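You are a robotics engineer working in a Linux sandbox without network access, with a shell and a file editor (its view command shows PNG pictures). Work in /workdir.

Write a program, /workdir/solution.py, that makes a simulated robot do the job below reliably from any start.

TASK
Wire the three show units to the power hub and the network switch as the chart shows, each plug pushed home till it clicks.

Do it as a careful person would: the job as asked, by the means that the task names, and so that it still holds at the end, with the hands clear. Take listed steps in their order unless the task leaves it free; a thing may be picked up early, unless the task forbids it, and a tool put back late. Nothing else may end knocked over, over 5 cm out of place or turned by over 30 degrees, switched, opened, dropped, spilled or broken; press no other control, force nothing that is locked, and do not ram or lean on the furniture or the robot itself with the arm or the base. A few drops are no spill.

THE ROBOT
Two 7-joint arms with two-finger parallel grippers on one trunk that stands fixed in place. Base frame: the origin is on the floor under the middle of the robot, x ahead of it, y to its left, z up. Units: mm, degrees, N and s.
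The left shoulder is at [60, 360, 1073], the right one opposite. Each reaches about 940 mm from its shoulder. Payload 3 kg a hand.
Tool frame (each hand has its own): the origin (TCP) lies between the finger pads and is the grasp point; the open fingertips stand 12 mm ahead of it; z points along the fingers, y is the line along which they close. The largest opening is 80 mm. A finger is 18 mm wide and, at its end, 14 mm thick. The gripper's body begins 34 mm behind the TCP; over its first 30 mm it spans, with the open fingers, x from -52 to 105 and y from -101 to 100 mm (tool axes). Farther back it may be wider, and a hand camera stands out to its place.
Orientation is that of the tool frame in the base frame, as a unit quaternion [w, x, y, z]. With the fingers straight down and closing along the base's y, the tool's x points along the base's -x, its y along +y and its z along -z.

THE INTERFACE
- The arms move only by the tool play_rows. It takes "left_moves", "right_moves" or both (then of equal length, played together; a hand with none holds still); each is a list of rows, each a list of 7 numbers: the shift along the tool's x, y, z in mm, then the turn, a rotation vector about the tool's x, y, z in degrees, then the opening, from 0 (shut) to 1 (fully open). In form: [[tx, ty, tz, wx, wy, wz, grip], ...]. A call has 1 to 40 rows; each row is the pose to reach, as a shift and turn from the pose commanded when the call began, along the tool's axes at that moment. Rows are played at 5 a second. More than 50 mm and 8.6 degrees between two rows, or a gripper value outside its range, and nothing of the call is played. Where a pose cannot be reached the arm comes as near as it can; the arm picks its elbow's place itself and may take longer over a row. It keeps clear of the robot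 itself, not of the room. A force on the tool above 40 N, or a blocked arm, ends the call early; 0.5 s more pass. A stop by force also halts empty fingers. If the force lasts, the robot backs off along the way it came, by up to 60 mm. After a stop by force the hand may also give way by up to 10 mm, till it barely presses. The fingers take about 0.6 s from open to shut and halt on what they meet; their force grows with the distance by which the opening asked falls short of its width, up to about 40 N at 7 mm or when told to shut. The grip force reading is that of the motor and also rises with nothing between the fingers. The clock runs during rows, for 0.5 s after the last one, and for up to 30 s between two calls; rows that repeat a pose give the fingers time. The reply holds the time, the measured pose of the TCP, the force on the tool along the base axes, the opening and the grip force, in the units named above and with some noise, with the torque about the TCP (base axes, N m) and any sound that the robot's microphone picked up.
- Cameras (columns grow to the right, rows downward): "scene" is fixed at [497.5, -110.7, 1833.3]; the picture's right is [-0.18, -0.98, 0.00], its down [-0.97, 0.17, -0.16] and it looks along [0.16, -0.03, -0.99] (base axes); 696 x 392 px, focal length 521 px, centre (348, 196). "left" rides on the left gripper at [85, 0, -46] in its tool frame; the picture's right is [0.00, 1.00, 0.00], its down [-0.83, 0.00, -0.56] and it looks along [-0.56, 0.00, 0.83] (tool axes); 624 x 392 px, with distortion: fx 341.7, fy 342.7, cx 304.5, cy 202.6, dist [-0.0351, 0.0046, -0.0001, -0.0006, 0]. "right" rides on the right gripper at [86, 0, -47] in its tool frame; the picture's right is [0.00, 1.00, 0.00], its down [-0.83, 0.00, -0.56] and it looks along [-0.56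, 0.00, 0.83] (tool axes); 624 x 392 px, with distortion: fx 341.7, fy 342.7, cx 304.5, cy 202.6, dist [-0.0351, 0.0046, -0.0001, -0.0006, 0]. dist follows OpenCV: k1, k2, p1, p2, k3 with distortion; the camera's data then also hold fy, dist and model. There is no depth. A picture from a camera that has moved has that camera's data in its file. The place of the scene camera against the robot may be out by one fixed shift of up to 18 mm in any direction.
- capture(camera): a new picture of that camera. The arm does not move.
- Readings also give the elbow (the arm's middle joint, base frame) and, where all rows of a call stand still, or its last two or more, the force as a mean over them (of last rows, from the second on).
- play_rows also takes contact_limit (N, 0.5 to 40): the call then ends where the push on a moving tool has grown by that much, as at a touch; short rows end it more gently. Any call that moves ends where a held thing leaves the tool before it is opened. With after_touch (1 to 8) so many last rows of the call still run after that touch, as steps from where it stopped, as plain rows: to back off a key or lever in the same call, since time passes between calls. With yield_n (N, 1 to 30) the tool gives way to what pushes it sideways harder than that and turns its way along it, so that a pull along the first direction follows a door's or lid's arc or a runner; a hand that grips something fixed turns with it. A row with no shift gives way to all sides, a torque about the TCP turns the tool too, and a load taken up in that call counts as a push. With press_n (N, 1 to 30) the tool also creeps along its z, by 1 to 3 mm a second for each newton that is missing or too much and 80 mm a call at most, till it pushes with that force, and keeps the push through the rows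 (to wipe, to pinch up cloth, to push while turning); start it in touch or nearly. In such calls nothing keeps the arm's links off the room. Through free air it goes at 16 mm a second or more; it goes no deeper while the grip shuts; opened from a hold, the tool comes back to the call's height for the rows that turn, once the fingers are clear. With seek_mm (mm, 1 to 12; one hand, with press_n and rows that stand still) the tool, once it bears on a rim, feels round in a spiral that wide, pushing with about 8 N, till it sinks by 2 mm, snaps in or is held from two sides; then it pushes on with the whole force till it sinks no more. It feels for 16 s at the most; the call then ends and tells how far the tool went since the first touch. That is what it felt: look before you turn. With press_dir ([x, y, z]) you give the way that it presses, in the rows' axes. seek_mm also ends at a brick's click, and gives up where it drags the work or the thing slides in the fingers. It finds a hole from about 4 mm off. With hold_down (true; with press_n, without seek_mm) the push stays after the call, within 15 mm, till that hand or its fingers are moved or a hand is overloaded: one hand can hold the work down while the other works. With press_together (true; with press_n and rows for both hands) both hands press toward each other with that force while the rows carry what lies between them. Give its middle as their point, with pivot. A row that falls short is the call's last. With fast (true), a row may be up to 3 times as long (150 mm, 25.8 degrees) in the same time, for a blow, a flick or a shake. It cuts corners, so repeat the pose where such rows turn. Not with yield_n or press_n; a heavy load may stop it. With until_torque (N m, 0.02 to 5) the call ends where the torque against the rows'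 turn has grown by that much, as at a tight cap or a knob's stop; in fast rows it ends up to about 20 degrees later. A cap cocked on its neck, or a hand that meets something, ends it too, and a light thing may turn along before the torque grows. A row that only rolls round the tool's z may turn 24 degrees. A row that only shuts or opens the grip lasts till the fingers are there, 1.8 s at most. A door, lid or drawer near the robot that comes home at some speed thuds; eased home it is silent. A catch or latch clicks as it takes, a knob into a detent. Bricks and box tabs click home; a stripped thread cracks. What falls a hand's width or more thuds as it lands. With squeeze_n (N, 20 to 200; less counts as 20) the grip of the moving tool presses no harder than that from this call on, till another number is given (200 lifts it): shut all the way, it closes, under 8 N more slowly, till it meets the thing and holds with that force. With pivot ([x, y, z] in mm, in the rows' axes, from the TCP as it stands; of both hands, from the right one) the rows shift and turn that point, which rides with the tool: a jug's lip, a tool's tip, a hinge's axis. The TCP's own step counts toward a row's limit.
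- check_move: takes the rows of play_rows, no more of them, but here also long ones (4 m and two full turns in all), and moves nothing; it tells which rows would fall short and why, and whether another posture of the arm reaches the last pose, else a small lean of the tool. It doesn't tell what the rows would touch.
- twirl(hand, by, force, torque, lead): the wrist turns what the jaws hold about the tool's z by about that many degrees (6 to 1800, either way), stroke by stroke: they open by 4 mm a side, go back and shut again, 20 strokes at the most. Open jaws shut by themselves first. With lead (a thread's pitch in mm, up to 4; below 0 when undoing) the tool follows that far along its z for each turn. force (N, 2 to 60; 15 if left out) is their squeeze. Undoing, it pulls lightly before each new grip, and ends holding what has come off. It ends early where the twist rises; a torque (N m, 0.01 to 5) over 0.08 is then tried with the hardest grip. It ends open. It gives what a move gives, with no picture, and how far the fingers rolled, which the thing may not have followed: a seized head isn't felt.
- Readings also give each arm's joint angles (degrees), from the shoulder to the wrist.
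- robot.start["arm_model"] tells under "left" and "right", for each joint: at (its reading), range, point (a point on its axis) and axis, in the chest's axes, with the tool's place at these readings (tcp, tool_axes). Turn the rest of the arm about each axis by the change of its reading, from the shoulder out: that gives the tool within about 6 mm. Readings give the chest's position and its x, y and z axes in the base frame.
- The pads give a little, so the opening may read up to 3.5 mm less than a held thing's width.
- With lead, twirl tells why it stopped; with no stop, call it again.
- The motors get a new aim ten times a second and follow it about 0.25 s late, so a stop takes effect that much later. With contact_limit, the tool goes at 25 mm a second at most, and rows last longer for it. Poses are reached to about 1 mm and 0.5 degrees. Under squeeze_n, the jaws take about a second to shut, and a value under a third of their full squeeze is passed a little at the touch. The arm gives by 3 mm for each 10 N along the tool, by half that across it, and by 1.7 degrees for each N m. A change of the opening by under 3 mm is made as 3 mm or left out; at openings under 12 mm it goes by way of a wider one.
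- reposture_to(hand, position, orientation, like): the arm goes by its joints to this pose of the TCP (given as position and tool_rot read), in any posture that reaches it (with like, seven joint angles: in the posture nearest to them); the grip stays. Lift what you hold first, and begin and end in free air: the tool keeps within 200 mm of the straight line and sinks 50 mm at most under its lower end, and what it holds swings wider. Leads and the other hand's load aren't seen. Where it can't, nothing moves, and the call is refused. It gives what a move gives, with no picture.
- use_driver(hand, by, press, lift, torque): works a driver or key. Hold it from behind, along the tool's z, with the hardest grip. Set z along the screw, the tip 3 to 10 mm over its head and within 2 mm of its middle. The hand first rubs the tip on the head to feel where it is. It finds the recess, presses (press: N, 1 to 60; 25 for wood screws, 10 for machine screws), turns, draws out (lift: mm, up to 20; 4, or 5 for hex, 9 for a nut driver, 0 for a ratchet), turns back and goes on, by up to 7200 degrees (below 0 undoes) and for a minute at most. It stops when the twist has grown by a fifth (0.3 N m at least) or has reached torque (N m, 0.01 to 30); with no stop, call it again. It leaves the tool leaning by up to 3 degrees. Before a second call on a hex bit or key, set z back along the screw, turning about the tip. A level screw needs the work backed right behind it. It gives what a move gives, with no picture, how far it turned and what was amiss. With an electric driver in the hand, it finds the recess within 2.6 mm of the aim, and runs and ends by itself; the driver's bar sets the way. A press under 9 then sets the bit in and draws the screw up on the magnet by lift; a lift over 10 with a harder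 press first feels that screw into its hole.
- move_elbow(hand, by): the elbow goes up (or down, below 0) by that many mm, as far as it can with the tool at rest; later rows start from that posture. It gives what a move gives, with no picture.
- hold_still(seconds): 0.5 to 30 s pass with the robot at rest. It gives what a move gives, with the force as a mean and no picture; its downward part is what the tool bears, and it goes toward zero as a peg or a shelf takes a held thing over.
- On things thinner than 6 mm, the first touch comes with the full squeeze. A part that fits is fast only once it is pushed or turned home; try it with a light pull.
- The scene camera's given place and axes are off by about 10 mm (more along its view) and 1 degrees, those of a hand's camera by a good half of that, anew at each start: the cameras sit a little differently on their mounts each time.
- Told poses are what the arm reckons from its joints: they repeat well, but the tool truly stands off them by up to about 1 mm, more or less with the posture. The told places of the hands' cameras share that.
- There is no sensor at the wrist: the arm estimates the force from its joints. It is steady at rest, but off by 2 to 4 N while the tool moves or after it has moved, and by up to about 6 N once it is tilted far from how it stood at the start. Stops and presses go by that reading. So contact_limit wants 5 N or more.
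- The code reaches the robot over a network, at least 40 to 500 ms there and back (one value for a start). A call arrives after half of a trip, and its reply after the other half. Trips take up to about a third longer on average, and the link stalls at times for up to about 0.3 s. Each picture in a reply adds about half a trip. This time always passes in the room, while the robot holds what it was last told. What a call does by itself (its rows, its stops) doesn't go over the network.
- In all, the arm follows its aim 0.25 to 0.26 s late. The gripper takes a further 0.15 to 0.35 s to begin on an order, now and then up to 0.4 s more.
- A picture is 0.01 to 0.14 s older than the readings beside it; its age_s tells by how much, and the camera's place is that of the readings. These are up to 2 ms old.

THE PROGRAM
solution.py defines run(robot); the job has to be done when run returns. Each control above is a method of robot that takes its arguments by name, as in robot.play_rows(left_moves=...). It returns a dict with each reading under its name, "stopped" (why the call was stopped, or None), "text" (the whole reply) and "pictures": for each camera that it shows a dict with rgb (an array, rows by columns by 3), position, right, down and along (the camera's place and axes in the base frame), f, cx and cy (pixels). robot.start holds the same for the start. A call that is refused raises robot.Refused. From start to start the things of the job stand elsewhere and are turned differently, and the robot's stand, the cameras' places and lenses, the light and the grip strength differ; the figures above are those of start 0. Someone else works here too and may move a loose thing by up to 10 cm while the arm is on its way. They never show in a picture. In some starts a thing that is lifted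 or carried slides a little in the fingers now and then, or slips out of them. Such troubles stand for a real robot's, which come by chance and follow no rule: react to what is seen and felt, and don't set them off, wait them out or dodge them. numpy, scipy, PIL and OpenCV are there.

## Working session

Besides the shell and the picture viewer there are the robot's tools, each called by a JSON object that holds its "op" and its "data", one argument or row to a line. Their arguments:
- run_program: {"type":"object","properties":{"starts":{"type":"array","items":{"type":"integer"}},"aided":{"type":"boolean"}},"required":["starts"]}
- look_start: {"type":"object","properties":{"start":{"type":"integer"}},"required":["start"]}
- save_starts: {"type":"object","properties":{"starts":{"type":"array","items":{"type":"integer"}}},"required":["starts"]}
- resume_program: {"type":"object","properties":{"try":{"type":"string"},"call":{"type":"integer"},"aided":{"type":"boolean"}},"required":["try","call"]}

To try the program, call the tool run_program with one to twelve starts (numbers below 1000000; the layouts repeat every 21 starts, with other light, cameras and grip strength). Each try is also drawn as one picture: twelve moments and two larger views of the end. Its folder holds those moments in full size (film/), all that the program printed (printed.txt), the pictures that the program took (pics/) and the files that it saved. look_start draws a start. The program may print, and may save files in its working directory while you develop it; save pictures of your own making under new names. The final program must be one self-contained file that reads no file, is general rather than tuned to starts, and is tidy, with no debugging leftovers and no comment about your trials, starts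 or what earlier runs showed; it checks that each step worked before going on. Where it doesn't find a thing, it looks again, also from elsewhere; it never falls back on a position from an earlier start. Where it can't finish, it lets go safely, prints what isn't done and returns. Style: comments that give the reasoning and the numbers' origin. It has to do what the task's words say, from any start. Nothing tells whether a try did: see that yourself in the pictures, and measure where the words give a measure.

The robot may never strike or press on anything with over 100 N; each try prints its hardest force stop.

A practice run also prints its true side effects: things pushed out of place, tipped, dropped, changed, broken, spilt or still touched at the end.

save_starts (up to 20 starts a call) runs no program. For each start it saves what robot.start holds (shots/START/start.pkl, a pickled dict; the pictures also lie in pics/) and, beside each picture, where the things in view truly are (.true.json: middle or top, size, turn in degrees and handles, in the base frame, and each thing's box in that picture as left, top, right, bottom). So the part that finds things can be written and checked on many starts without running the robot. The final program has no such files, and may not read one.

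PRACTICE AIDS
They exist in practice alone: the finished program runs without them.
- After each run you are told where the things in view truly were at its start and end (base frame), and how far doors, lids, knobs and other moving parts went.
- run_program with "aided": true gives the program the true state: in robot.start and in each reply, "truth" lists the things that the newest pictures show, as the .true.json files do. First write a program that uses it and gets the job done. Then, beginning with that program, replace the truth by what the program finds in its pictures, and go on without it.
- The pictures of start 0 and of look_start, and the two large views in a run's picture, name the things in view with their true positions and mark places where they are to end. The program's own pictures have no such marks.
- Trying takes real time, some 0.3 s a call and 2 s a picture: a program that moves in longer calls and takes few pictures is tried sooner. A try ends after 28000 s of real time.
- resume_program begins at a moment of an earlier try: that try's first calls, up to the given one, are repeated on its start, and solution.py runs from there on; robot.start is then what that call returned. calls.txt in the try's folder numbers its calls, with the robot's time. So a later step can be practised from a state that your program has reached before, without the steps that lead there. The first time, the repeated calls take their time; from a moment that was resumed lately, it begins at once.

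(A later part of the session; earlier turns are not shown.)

```bash
cd /workdir && cat src/p3_see.py
```

```text
# ------------------------------------------------------------------------------ seeing the leads
# Tints as log(red / green), log(blue / green), less those of the table in the same picture, so
# that a camera's colour cast drops out. White, black and metal share the tint of grey.
TINTS = {'red': (0.96, 0.15), 'yellow': (0.0, -1.15), 'green': (-0.93, -0.35), 'blue': (-0.62, 0.9),
         'grey': (-0.17, 0.23)}
OWN, PALE, METAL = range(3)


def block(xs, half_width, zs):
    return grid(xs, [-half_width, half_width], zs)


def barrel(xs, radii):
    angles = np.arange(12) * np.pi / 6
    return np.array([[x, r * np.cos(a), r * np.sin(a)] for x, r in zip(xs, radii) for a in angles])


# A plug's convex parts about its middle (x toward the tip, z toward the clip), and their looks.
POWER_PARTS = [(barrel([-22, -12], [2.5, 3.5]), OWN), (barrel([-12, 13], [5.1, 5.1]), OWN),
               (barrel([13, 21.5], [2.75, 2.75]), METAL)]
NETWORK_PARTS = [(barrel([-23.5, -12.5], [3.0, 4.25]), OWN), (block([-12.5, 10.5], 7, [-5.75, 5.75]), OWN),
                 (block([10.5, 23.5], 5.85, [-4, 4]), PALE), (block([-2.5, 10.5], 2.5, [5.75, 7.05]), PALE)]


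@dataclass
class Plug:
    lead: str
    centre: np.ndarray
    heading: float
    tilt: float = 0.0
    roll: float = 0.0
    match: float = 0.0

    @property
    def axes(self):
        return attitude(self.heading, self.tilt, self.roll)

    @property
    def quarters(self):
        """Quarter turns about its axis away from clip up."""
        return round(self.roll / 90)

    @property
    def parts(self):
        return POWER_PARTS if self.lead in POWER else NETWORK_PARTS

    @property
    def tip(self):
        return self.parts[2][0][:, 0].max()


def solids(margin=0.0):
    """Low and high corners of the boxes and their screw tabs, in the row's axes."""
    boxes = [([start, y - half, -50], [end, y + half, top]) for y, half, start, end, top in BOXES]
    tabs = [([-TAB_LENGTH, y - TAB_HALF_WIDTH, -50], [0, y + TAB_HALF_WIDTH, TAB_HEIGHT]) for y, *_ in BOXES[:5]]
    return np.array(boxes + tabs, float) + np.array([-margin, margin])[:, None]


def fill(canvas, pixels, value):
    hull = cv2.convexHull(np.round(pixels * 16).astype(np.int32))
    cv2.fillConvexPoly(canvas, hull, value, cv2.LINE_AA, 4)


def ramp(values, low, high):
    return np.clip((values - low) / (high - low), 0, 1)


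class Sight:
    """What each pixel of a view shows: ink[colour] from 0 to 1, bare (the table top), and hidden
    (boxes, fingers and all beyond the table, where a colour proves little)."""

    def __init__(self, view, row, table):
        self.view = view
        self.hidden = self.mask(row, table)
        image = np.log(cv2.GaussianBlur(view.rgb.astype(np.float32), (0, 0), 0.8) + 6)
        tint, light = image[..., ::2] - image[..., 1:2], image.mean(-1)
        tint -= np.median(tint[~self.hidden], axis=0) if not self.hidden.all() else 0
        # The arm's shadow tints and dims the table unevenly, so it is also levelled locally.
        self.bare = ramp(np.linalg.norm(cv2.GaussianBlur(tint, (0, 0), 1.2), axis=-1), 0.16, 0.08)
        weight = (self.bare * ~self.hidden + 1e-4).astype(np.float32)
        total = cv2.GaussianBlur(weight, (0, 0), 14)
        light -= cv2.GaussianBlur(light * weight, (0, 0), 14) / total
        tint -= cv2.GaussianBlur(tint * (weight[..., None] - 1e-4), (0, 0), 14) / total[..., None]

        def likeness(colour, low, high, tolerance):
            pure = np.array(TINTS[colour], np.float32)
            share = tint @ pure / (pure @ pure)
            off = np.linalg.norm(tint - np.clip(share, 0, 1.4)[..., None] * pure, axis=-1)
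            return ramp(share, low, high) * ramp(off, 1.5 * tolerance, tolerance)

        self.ink = {colour: likeness(colour, 0.35, 0.65, 0.3) for colour in TINTS if colour != 'grey'}
        self.ink['blue'] *= ~self.switch
        # In a blurred edge the lighter side sets the tint, hence the lower bar for black. The
        # blurred edge of a blue lead is grey, too, and is left out.
        plain = (1 - cv2.dilate(self.ink['blue'], np.ones((5, 5)))) * ~self.hidden
        self.ink['white'] = likeness('grey', 0.4, 0.8, 0.13) * ramp(light, -0.2, 0.05) * ~self.hidden
        self.ink['black'] = likeness('grey', 0.15, 0.5, 0.13) * ramp(light, -0.1, -0.35) * plain
        self.metal = likeness('grey', 0.3, 0.7, 0.13) * ~self.hidden

    def evidence(self, lead):
        """Per pixel, from -1 to 1, how well it suits each of a plug's three looks. Another lead
        counts neither way, since it may lie across the plug."""
        own = self.ink[lead]
        pale = np.maximum(self.ink['white'], 0.5 * self.metal)
        other = np.max([ink for colour, ink in self.ink.items() if colour not in (lead, 'white')], axis=0)
        other = np.maximum(other, self.hidden * 0.8) * (1 - own)
        return np.stack([2 * own + np.maximum(other, 0.6 * pale * (1 - own)),
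                         2 * pale + other * (1 - pale), 2 * self.metal + other * (1 - self.metal)], -1) - 1

    def mask(self, row, table):
        view = self.view

        def silhouette(corners, origin, axes):
            points = origin + grid(*np.linspace(*corners, 9).T) @ axes.T
            pixels = view.project(points[(points - view.origin) @ view.axes[:, 2] > 8])
            canvas = np.zeros(view.rgb.shape[:2], np.uint8)
            if len(pixels):
                fill(canvas, pixels, 255)
            return canvas > 127

        boxes = [silhouette(np.maximum(corners, [-99, -999, 0]), row.origin, row.axes) for corners in solids(1.5)]
        fingers = [silhouette([[-12, side * (view.gap / 2 - 2), -35], [12, side * (view.gap / 2 + 24), 14]], *view.tool)
                   for side in (1, -1)]
        self.switch = boxes[4]
        return np.any(boxes + fingers, axis=0) | ~silhouette(table, row.origin, row.axes)


class PlugFit:
    """Compares a drawing of a plug with the sights of one place."""

    def __init__(self, sights, lead, place):
        self.lead, self.sights = lead, [sight for sight in sights if sight.view.shows(place)]
        self.evidence = [sight.evidence(lead).astype(np.float32) for sight in self.sights]
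        # Square millimetres per pixel, so that near and far views count alike.
        self.areas = [((place - s.view.origin) @ s.view.axes[:, 2] / s.view.shot['f']) ** 2 for s in self.sights]

    def score(self, plug, swell=0.0):
        """The evidence within the plug's outline, and the size of that outline. Blur and shade
        make a plug look thicker or thinner; swell (mm) takes that up, or the pose would."""
        axes, parts = plug.axes, plug.parts
        corners = np.concatenate([part for part, _ in parts])
        corners = corners * (1 + swell / np.maximum(np.hypot(corners[:, 1:2], corners[:, 2:]), 2) * [0.15, 1, 1])
        corners = plug.centre + corners @ axes.T
        ends = np.cumsum([0] + [len(part) for part, _ in parts])
        total, size = 0.0, 1e-9
        for sight, evidence, area in zip(self.sights, self.evidence, self.areas):
            pixels = sight.view.project(corners)
            low = np.maximum(pixels.min(0) - 1, 0).astype(int)
            high = np.minimum(pixels.max(0) + 3, evidence.shape[1::-1]).astype(int)
            if np.any(high <= low):
                continue
            eye = (sight.view.origin - plug.centre) @ axes
            order = sorted(range(3), key=lambda i: -abs(parts[i][0][:, 0].mean() - eye[0]))     # far to near
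            if len(parts) > 3:
                order = order + [3] if eye[2] > 5.75 else [3] + order
            canvas = np.zeros((high[1] - low[1], high[0] - low[0], 3), np.uint8)
            for i in order:
                fill(canvas, pixels[ends[i]:ends[i + 1]] - low, [255 * (parts[i][1] == look) for look in range(3)])
            total += area * np.vdot(canvas, evidence[low[1]:high[1], low[0]:high[0]]) / 255
            size += area * sum(cv2.sumElems(canvas)) / 255
        return total, size

    def refine(self, plug, steps, evaluations):
        """Climb from plug; steps are the first trials along x, y, z, heading, tilt, roll (0: fixed)."""
        start, free = np.array([*plug.centre, plug.heading, plug.tilt, plug.roll, -0.4]), np.flatnonzero(steps)

        def pose(x):
            values = start.copy()
            values[free] += x * np.array(steps)[free]
            return Plug(self.lead, values[:3], *values[3:6]), np.clip(values[6], -1.2, 0.6)

        simplex = np.vstack([np.zeros(len(free)), np.eye(len(free))])
        best, swell = pose(minimize(lambda x: -self.score(*pose(x))[0], simplex[0], method='Nelder-Mead',
                                    options=dict(initial_simplex=simplex, maxfev=evaluations, xatol=0.03, fatol=0.3)).x)
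        total, size = self.score(best, swell)
        best.heading, best.roll, best.match = wrap(best.heading), wrap(best.roll), total / size
        return total, best


def measure_plug(sights, guess):
    """The full pose of the plug near guess. A plug on top of others stands higher than guessed,
    so the start is the best point of a coarse search through space."""
    fit = PlugFit(sights, guess.lead, guess.centre)
    if len(fit.sights) < 2:
        return None
    places = guess.centre + grid(np.arange(-24, 25, 3), np.arange(-24, 25, 3), np.arange(-3, 31, 3))
    probes = grid([-9, -4, 1, 6], [-3.5, 3.5], [0]) @ attitude(guess.heading).T
    votes = sum(sight.view.sample(np.ascontiguousarray(evidence[..., OWN]), places[:, None] + probes).mean(1)
                for sight, evidence in zip(fit.sights, fit.evidence))
    start = places[np.argmax(votes - 0.004 * np.linalg.norm(places - guess.centre, axis=1))]
    network = guess.lead in NETWORK
    trials = [fit.refine(Plug(guess.lead, start, guess.heading, guess.tilt, roll), [2, 2, 2, 8, 8, 15 * network], 120)
              for roll in ((0, 90, 180, -90) if network else (0,))]
    plug = max(trials, key=lambda trial: trial[0])[1]
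    for _ in range(2):
        _, plug = fit.refine(plug, [1, 1, 1, 3, 3, 6 * network, 0.3], 250)
    return plug


def plan_view(row, sights, layer, height):
    """layer(sight) seen from above, on a level plane at 2 mm a cell; NaN where no sight shows it.
    Returns one map for each sight, and the cells in the row's axes."""
    xs, ys = np.arange(-340, 101, 2), np.arange(-640, 641, 2)
    cells = grid(xs, ys, [height]).reshape(len(xs), len(ys), 3)
    points = row.world(cells)
    return np.array([np.where(s.view.shows(points), s.view.sample(layer(s).astype(np.float32), points), np.nan)
                     for s in sights]), cells


def measure_table(views, row):
    """Low and high corner of the table top in the row's axes: where its colour ends."""
    before_row = np.array([[-180, -380, 0], [0, 380, 0]], float)
    maps, cells = plan_view(row, [Sight(view, row, before_row) for view in views], lambda s: s.bare, 0)
    bare, x, y = np.nan_to_num(maps).max(0), cells[:, 0, 0], cells[0, :, 1]
    beyond_x = x[(np.median(bare[:, abs(y) < 380], axis=1) < 0.3) & (x < -180)]
    beyond_y = y[(np.median(bare[(x > -180) & (x < -30)], axis=0) < 0.3) & (abs(y) > 380)]
    return np.array([[beyond_x.max(initial=x[0]) + 5, beyond_y[beyond_y < 0].max(initial=y[0]) + 5, 0],
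                     [150, beyond_y[beyond_y > 0].min(initial=y[-1]) - 5, 0]])


def spot_plugs(sights, row, lead, seated):
    """Plugs of a lead that lie on the table, best first. A plug is the thickest part of its lead;
    each thick spot is tried against the plug's outline. seated: places of plugs to pass over."""
    found = []
    maps, cells = plan_view(row, sights, lambda s: s.ink[lead], 6)
    for sight, ink in zip(sights, maps):
        thickness = cv2.GaussianBlur(np.nan_to_num(ink), (0, 0), 2.0)
        for _ in range(5):
            _, peak, _, (column, line) = cv2.minMaxLoc(thickness)
            if peak < 0.35:
                break
            cv2.circle(thickness, (column, line), 14, 0, -1)
            plug = fit_flat(sight, lead, row.world(cells[line, column]))
            if plug and all(np.linalg.norm(sight.view.project(plug.centre) - sight.view.project(other)) > 25 for other in seated):
                found.append(plug)
    plugs = []
    for plug in sorted(found, key=lambda plug: -plug.match):
        twin = any(np.linalg.norm(plug.centre - other.centre) < 30 + 40 * (abs(wrap(plug.heading - other.heading)) < 45)
                   for other in plugs)
        if plug.match > 0 and not twin:
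            plugs.append(plug)
    return plugs


def fit_flat(sight, lead, place):
    """The best plug lying flat near place, from a single sight; None unless it is seen whole."""
    fit = PlugFit([sight], lead, place)
    if not fit.sights:
        return None
    heading = max(range(0, 360, 15), key=lambda h: fit.score(Plug(lead, place, h), -0.4)[0])
    trials = [fit.refine(Plug(lead, place, heading + half), [3, 3, 0, 8], 45)[1] for half in (0, 180)]
    for plug in trials:                                            # the cord leaves at the back only
        fan = np.array([grid([30, 36, 42], [0], [0]) @ attitude(plug.heading + a).T for a in range(-20, 21, 4)])
        ahead, behind = (sight.view.sample(sight.ink[lead], plug.centre + k * fan).max(0).mean() for k in (1, -1))
        plug.match += 0.4 * (behind - ahead - 1)
    plug = max(trials, key=lambda plug: plug.match)
    return plug if sight.view.shows(plug.centre + grid([-32, 26], [0], [0]) @ plug.axes.T).all() else None


def crossing_leads(sight, lead):
    """The leads that lie across a lead: each of them fills a short break in its colour."""
    count, labels, stats, _ = cv2.connectedComponentsWithStats((sight.ink[lead] * ~sight.hidden > 0.5).astype(np.uint8))
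    pieces = [np.argwhere(labels == label) for label in range(1, count) if stats[label, 2:4].max() > 30]
    found = set()
    for one, other in combinations(pieces, 2):
        gaps, nearest = cKDTree(other).query(one)
        end = np.argmin(gaps)
        bridge = tuple(np.linspace(one[end], other[nearest[end]], 9)[2:-2].round().astype(int).T)
        share, colour = max((sight.ink[colour][bridge].mean(), colour) for colour in LEADS if colour != lead)
        if gaps[end] < 35 and share > 0.4:
            found.add(colour)
    return found


def agreement(sights, colour, points):
    """How far all sights that show a point find a colour there; 0 where fewer than two show it."""
    inks, shown = [], 0
    for sight in sights:
        clear = sight.view.sample((~sight.hidden).astype(np.float32), points)
        inks.append(np.maximum(sight.view.sample(sight.ink[colour], points), 1 - clear))
        shown = shown + clear
    return np.min(inks, axis=0) * (shown > 1.5)


def trace_cord(sights, plug, table):
    """The cord behind a plug, as pieces 6 mm apart: distance from the plug's middle, and the piece as
    a plug-like pose. Each piece takes the direction that best suits the next 18 mm."""
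    evidence = [np.ascontiguousarray(sight.evidence(plug.lead)[..., OWN], np.float32) for sight in sights]
    bends = grid(np.arange(-20, 21, 2.5), np.arange(-15, 16, 5))
    point, heading, tilt, pieces = plug.centre - 22 * plug.axes[:, 0], plug.heading, plug.tilt, []
    for distance in range(28, 130, 6):
        ways = np.array([attitude(heading + aside, tilt + up)[:, 0] for aside, up in bends])
        probes = point - ways[:, None] * np.arange(3, 19, 3)[:, None]
        probes[..., 2] = np.maximum(probes[..., 2], table + 1.5)
        votes = sum(sight.view.sample(each, probes).mean(1) for sight, each in zip(sights, evidence))
        best = np.argmax(votes - 0.01 * abs(bends).sum(1) - 0.01 * abs(tilt + bends[:, 1]))
        if votes[best] < 0.3:
            break
        point, heading, tilt = probes[best, 1], heading + bends[best, 0], tilt + bends[best, 1]
        pieces.append((distance, Plug(plug.lead, point, heading, 0.0, plug.roll)))
    return pieces


def other_cords(sights, plug, behind):
    """Points along the middle of other leads' cords round a plug, to behind mm behind it. A point of
    space holds a cord where all sights agree; the middle of each upright run of them is taken."""
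    heights = np.arange(-10.0, 33.0, 1.5)
    floor = grid(np.arange(-behind, 37, 2), np.arange(-behind / 2 - 10, behind / 2 + 11, 1.5), [0]) @ attitude(plug.heading).T
    points = plug.centre + floor[:, None] + heights[:, None] * UP
    along, aside, _ = np.moveaxis((points - plug.centre) @ plug.axes, -1, 0)
    own_pale = (along > -16) & (along < plug.tip + 6) & (abs(aside) < (5 if plug.lead in POWER else 9))
    cords = []
    for colour in set(LEADS) - {plug.lead}:
        filled = agreement(sights, colour, points) * ~(own_pale & (colour in ('white', 'black')))
        weight = filled.sum(1)
        cords.append((plug.centre + floor + np.outer(filled @ heights / np.maximum(weight, 1e-6), UP))[weight > 1.5])
    return np.concatenate(cords)
```

```bash
cd /workdir && cat src/p2_row.py dev/debug.py dev/steps.py dev/seg.py dev/pic.py; ./build.sh; ls; nproc
```

```text
# ------------------------------------------------------------- finding the sockets, calibration
class Row:
    """The row of boxes as one arm finds it (the arms' told poses differ by a millimetre or two).
    Its axes: into the sockets, to the left along the row, up. Its origin: on the table, below the
    middle of the line of sockets."""

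    def __init__(self, middle, heading=0.0, shifts=None):
        self.heading, self.axes = heading, rot('z', heading)
        self.origin = np.asarray(middle, float) - SOCKET_HEIGHT * UP
        self.table = self.origin[2]
        shifts = np.zeros((len(SOCKETS), 3)) if shifts is None else shifts
        self.sockets = {name: self.world([0, offset, SOCKET_HEIGHT]) + shift
                        for (name, (offset, _)), shift in zip(SOCKETS.items(), shifts)}

    def world(self, local):
        return self.origin + np.asarray(local, float) @ self.axes.T

    def local(self, points):
        return (points - self.origin) @ self.axes


def socket_template(name, pitch):
    """How a socket looks from ahead, at pitch mm a pixel: a dark hole in a grey bezel."""
    steps = np.arange(-round(11.5 / pitch), round(11.5 / pitch) + 1) * pitch
    y, z = np.meshgrid(steps, -steps)

    def inside(distance):
        return np.clip(0.5 - distance / max(0.8, 2 * pitch), 0, 1)

    if SOCKETS[name][1] in POWER:
        bezel, hole = inside(np.hypot(y, z) - 8.6), inside(np.hypot(y, z) - 3.0)
    else:
        bezel = inside(np.maximum(abs(y) - 10.0, abs(z) - 8.5))
        hole = np.maximum(inside(np.maximum(abs(y) - 6.3, abs(z) - 4.3)),
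                          inside(np.maximum(abs(y) - 2.3, abs(z - 6.3) - 0.8)))   # the clip's notch
    face = 1.8 if name.startswith('server') else 0.3           # only the server is lighter than it
    return (face * (1 - bezel) + bezel * (1 - hole) + 0.25 * hole).astype(np.float32)


def front_picture(view, points):
    """Brightness at points. Blue is left out: in it, the switch is as bright as its bezels."""
    return view.sample(view.rgb, points)[..., :2].mean(-1).astype(np.float32)


def find_row(view):
    """Search upright planes ahead of the camera for the pattern of the twelve sockets.
    Returns the sum of their matches and the middle of the pattern."""
    best = (0.0, None)
    for ahead in np.arange(150.0, 480.0, 6.0):
        ys, zs = np.arange(800.0, -801.0, -1.0), view.origin[2] - np.arange(120.0, 460.0)
        points = np.stack(np.broadcast_arrays(view.origin[0] + ahead, ys[None], zs[:, None]), -1)
        picture = front_picture(view, points)
        picture[::2, ::2] += 6                                  # keeps blank areas from matching
        matches, total = {}, 0.0
        for name, (offset, lead) in SOCKETS.items():
            kind = (lead in POWER, name.startswith('server'))
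            if kind not in matches:
                match = cv2.matchTemplate(picture, socket_template(name, 1.0), cv2.TM_CCOEFF_NORMED)
                matches[kind] = cv2.dilate(np.maximum(match - 0.4, 0) / 0.6, np.ones((3, 5)))
            total = total + matches[kind][:, 330 - offset:matches[kind].shape[1] - 330 - offset]
        _, score, _, (column, row) = cv2.minMaxLoc(total)
        if score > best[0]:
            best = (score, points[row + 12, column + 342])       # + half a template, + half the row
    return best


def find_socket(view, row, name, radius):
    """The pixel of a socket that lies within radius of where it is expected, or None."""
    pitch, centre = 0.25, row.sockets[name]
    sight = centre - view.origin
    steps = np.arange(-round((11.5 + radius) / pitch), round((11.5 + radius) / pitch) + 1) * pitch
    corners = centre + grid([0], [-12, 12], [-12, 12]) @ row.axes.T
    if sight @ row.axes[:, 0] < 0.5 * np.linalg.norm(sight) or not view.shows(corners).all():
        return None
    picture = front_picture(view, centre - steps[None, :, None] * row.axes[:, 1] - steps[:, None, None] * UP)
    match = cv2.matchTemplate(picture, socket_template(name, pitch), cv2.TM_CCOEFF_NORMED)
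    _, score, _, (column, line) = cv2.minMaxLoc(match)
    if score < 0.75 or not (0 < column < len(match) - 1 and 0 < line < len(match) - 1):
        return None
    middle = (len(match) - 1) / 2
    return view.project(centre - (column - middle) * pitch * row.axes[:, 1] - (line - middle) * pitch * UP)


def adjust(views, row, fix, radius):
    """Fit the camera's mount error and the row's pose to the sockets seen in all views.
    Returns the row, the camera's fix and how many sightings agree with them within 0.6 mm."""
    seen = []
    for view in views:
        current = View(view.shot, fix)
        found = {name: find_socket(current, row, name, radius) for name in SOCKETS}
        found = {name: pixel for name, pixel in found.items() if pixel is not None}
        if found:
            seen.append((view.shot, list(found), np.array(list(found.values()))))

    def unpack(x):
        return Row(x[6:9], x[9], np.repeat(x[10:].reshape(5, 3), [3, 2, 2, 2, 3], axis=0))

    def misses(x):
        trial, result = unpack(x), [np.zeros((0, 2))]
        for shot, names, pixels in seen:
            view, points = View(shot, x[:6]), np.array([trial.sockets[name] for name in names])
            result.append((view.project(points) - pixels) * ((points - view.origin) @ view.axes[:, 2:]) / shot['f'])
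        return np.concatenate(result)

    def residuals(x):
        # Sightings are good to about 0.3 mm. The mount is told to about 6 mm and 0.6 degrees,
        # and a single box may stand a little off the row.
        return np.concatenate([misses(x).ravel() / 0.3, x[:3] / 8, x[3:6] / 0.8, (x[6:9] - start[6:9]) / 30,
                               x[9:10] / 5, x[10:] / 0.5])

    start = np.concatenate([fix, row.origin + SOCKET_HEIGHT * UP, [row.heading], np.zeros(15)])
    x = least_squares(residuals, start, loss='soft_l1', x_scale='jac').x
    return unpack(x), x[:6], int(np.sum(np.linalg.norm(misses(x), axis=1) < 0.6))


def locate_row(arms):
    """The middle of the sockets as each hand first sees it, from the start's height. The two
    findings must agree; if they do not, the hands look again from other places."""
    height = np.mean([arms.pose(hand)[0][2] for hand in HANDS])
    for x, y, drop in ((570, 190, 50), (600, 260, 80), (520, 150, 60), (480, 300, 30)):
        arms.travel({hand: (np.array([x, y * SIDE[hand], max(height - drop, 980.0)]), tool_axes(0, 12))
                     for hand in HANDS})
        found = {hand: find_row(arms.look(hand)) for hand in HANDS}
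        scores, middles = zip(*found.values())
        if min(scores) > 2.0 and np.linalg.norm(middles[0] - middles[1]) < 45:
            return dict(zip(HANDS, middles))
    raise GiveUp('the row of boxes was not found')


def calibrate(arms, hand, middle):
    """Look at the sockets with the hand turned about all three axes, which tells the camera's place
    on the hand. Poses: before the faces, outward, above the table; heading, pitch, roll."""
    far = [(140, 230, 170, 0, 15, 0), (120, 300, 140, -30, 15, 0), (120, 150, 140, 35, 10, 0)]
    near = [(70, 120, 105, -15, 20, 0), (85, 150, 105, 0, 22, -20), (85, 230, 105, 0, 22, 20),
            (55, 230, 95, 0, 0, 0), (50, 290, 85, 0, 15, 0)]
    spare = [(100, 200, 120, 20, 15, 10), (100, 260, 120, -20, 5, -10), (60, 170, 90, 0, 15, 0),
             (130, 100, 130, 0, 20, 0)]
    side, row, views = SIDE[hand], Row(middle), []
    for batch, radii in ((far, (14, 5)), (near, (7, 3)), (spare, (7, 3))):
        for before, outward, above, heading, pitch, roll in batch:
            arms.go(hand, (row.world([-before, side * outward, above]),
                           tool_axes(row.heading + side * heading, pitch, side * roll)))
            views.append(arms.look(hand))
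        for radius in radii:
            row, arms.camera_fix[hand], agreeing = adjust(views, row, arms.camera_fix[hand], radius)
        if batch is not far and agreeing >= 24:
            return row
    raise GiveUp(f'the {hand} camera could not be calibrated')


# ======== development harness (not part of the final program)
import pickle as _pickle, sys as _sys, time as _time, builtins as _builtins
_LOG = open('log.txt', 'w'); _VIEWS = []; _N = [0]; _T = [0.0]; _T0 = _time.time()
def print(*a, **k): _builtins.print('## [%d t=%.0f]' % (_N[0], _T[0]), *a, file=_LOG, flush=True)
class _Spy:
    def __init__(s, r): s._r = r; s.start = r.start; s.Refused = r.Refused
    def __getattr__(s, name):
        def call(**k):
            _N[0] += 1
            fr = _sys._getframe(1); names = []
            while fr is not None and len(names) < 8: names.append(fr.f_code.co_name); fr = fr.f_back
            who = [f for f in names if f not in ('call', 'go', 'play', 'grip', 'look', 'travel', 'send', 'can_reach', '<dictcomp>', '<listcomp>', '<genexpr>')][:1]
            r = getattr(s._r, name)(**k); _T[0] = r.get('t', _T[0]); s.truth = r.get('truth')
            if name == 'capture':
                _builtins.print(_N[0], 'pic', k['camera'], who[0], file=_LOG, flush=True)
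            else:
                hs = [h for h in HANDS if h + '_moves' in k] or [k.get('hand', 'left')]; h = hs[0]
                ex = [l[:150] if 'as much as was asked' not in l else 'touch' for l in r['text'].split('\n') if not l.startswith(('left_', 'right_', 'chest', 't:')) and 'joints allow' not in l]
                o = {a: b for a, b in k.items() if 'moves' not in a and a not in ('press_dir', 'pivot')}
                if name == 'check_move': _builtins.print(_N[0], 'check', h, ex, file=_LOG, flush=True)
                else: _builtins.print(_N[0], who[0] if who else '', '+'.join(hs), o or '', 't', r['t'], r[h + '_position'], 'F', r[h + '_wrist_force'], 'gap', r[h + '_finger_gap'], ex or '', file=_LOG, flush=True)
            return r
        return call
_look = Arms.look
def _spy_look(self, hand):
    v = _look(self, hand); v.n = _N[0]
    _VIEWS.append(dict(n=_N[0], hand=hand, shot={k: x for k, x in v.shot.items() if k != 'rgb'}, fix=self.camera_fix[hand].copy(), tool=v.tool, gap=v.gap,
                       who=_sys._getframe(1).f_code.co_name, truth=self.robot.truth, tag=getattr(self, 'tag', None)))
    return v
Arms.look = _spy_look
_ROWS = {}; _calibrate = calibrate
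def calibrate(arms, hand, middle):
    r = _calibrate(arms, hand, middle); _ROWS[hand] = (r.origin + [0, 0, SOCKET_HEIGHT], r.heading); print('row', hand, r.origin.round(1), round(r.heading, 2), arms.camera_fix[hand].round(2)); return r
np.set_printoptions(precision=1, suppress=True)
def _f(x): return '[' + ' '.join('%.1f' % v for v in x) + ']'
Plug.__repr__ = lambda p: '%s%s h%.0f t%.1f r%.0f m%.2f' % (p.lead, _f(p.centre), p.heading, p.tilt, p.roll, p.match)
def _lean(axes):
    h = Arms.split('left', axes)[0]; z = attitude(h).T @ axes[:, 2]; return 'h%.0f p%.0f r%.0f' % (wrap(h), np.degrees(np.arctan2(z[0], -z[2])), np.degrees(np.arcsin(z[1])))
Grasp.__repr__ = lambda g: '%s %s %s w%.1f q%.1f %s c%.1f' % (g.hand, _f(g.position), _lean(g.axes), g.width, g.depth, 'DIRECT' if g.direct else 'move' if g.width else 'rake', g.cost)
Step.__repr__ = lambda s: '%s %r -> %s%s c%.1f' % (s.hand, s.plug, s.socket, ' DRAG' if s.drag else '', s.cost)
_run = run
def run(robot):
    spy = _Spy(robot)
    try: _run(spy)
    finally:
        _pickle.dump(dict(views=_VIEWS, rows=_ROWS, extra=globals().get('_EXTRA')), open('log.pkl', 'wb'))
        print('END real %.0f cpu %.0f' % (_time.time() - _T0, _time.process_time()))
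"""One line per step."""
import sys,re
for run in sys.argv[1:]:
    L=open(f'/workdir/runs/{run}/log.txt').read().split('\n'); cur=None; out=[]
    for l in L:
        m=re.match(r'## \[(\d+) t=(\d+)\] (\w+) ?(.*)',l)
        if m:
            if m[3]=='step': cur=[f'{m[1]:>4s} '+re.sub(r' t0.0 r0|\.\d(?=[ \]])| c-?[\d.]+$','',m[4]).replace('left ','L ').replace('right ','R ')]; out.append(cur)
            elif m[3]=='measured': cur.append('| '+re.sub(r'^\w+\[\S+ \S+ (\S+)\] h\S+',r'z\1',m[4]))
            elif m[3]=='grasp': cur.append('| '+re.sub(r'^\w+ \[.*?\] h\S+ ','',m[4]).replace('DIRECT','D'))
            elif m[3]!='row': cur=[l[3:140]]; out.append(cur)
        elif cur is not None and l and l.split()[1]!='pic':
            w=l.split()[1]; g=re.search(r'gap ([\d.]+)',l)
            if 'seek_mm' in l or 'press_n' in l: cur.append('SNAP' if 'snap' in l else 'nosnap')
            if w in ('lay_down','turn_over','draw_out','rake') and w not in cur: cur.append(w)
            if w=='pick' and g and not any(c.startswith('gap') for c in cur) and float(g[1])<16.5 and 'contact' not in l and prev_pick: cur.append('gap'+g[1])
            prev_pick = w=='pick' and 'contact' in l
            if 'passed its limit' in l: cur.append('FORCE:'+w)
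            if 'left the' in l or 'no longer' in l: cur.append('LOST:'+w)
            if 'thud' in l: cur.append('thud')
            if 'touch' in l and w in ('push_home','lay_down','draw_out','turn_over') and 'press_n' not in l and "': 7}" not in l: cur.append('touch:'+w)
    print('==',run)
    for c in out: print(' '.join(c))
"""seg.py run from-to ... : the log lines of these calls."""
import re,sys
L=open(f'/workdir/runs/{sys.argv[1]}/log.txt').read().split('\n')
for a in sys.argv[2:]:
    lo,hi=map(int,a.split('-'))
    for l in L:
        m=re.match(r'(?:## \[)?(\d+)',l)
        if m and lo<=int(m[1])<=hi and ' pic ' not in l and 'every row' not in l:
            l=re.sub(r"'stops so far[^']*',? ?",'',l); l=re.sub(r"\(the readings.*",'',l); l=re.sub(r"\{'contact_limit': (\d+)\}",r'cl\1',l); l=re.sub(r' t [\d.]+ ',' ',l)
            print(l.replace(', ',' ').replace(' []','')[:200])
    print()
"""pic.py cols scale run:n,n,n ...  -> v/a.png (the first picture at or after each call number)"""
import sys; sys.path[:0]=['/workdir','/workdir/dev']
from data import *; from tools_mont import mont
ims=[];lab=[]
for a in sys.argv[3:]:
    run,ns=a.split(':'); d=pickle.load(open(f'/workdir/runs/{run}/log.pkl','rb'))
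    pics=[f for f in sorted(glob.glob(f'/workdir/runs/{run}/pics/*.png'), key=lambda f: int(os.path.basename(f).split('_')[0])) if not os.path.basename(f).startswith('000')]
    for n in ns.split(','):
        k=next(i for i,v in enumerate(d['views']) if v['n']>=int(n))
        ims.append(cv2.imread(pics[k])[::-1,::-1].copy()); lab.append(f"{run[4:]} {d['views'][k]['n']}")
mont(ims,int(sys.argv[1]),'/workdir/v/a.png',float(sys.argv[2]),lab)
__pycache__
build.sh
dev
pics
runs
shots
solution.py
src
src_010
start0
tools_mont.py
v
2
```

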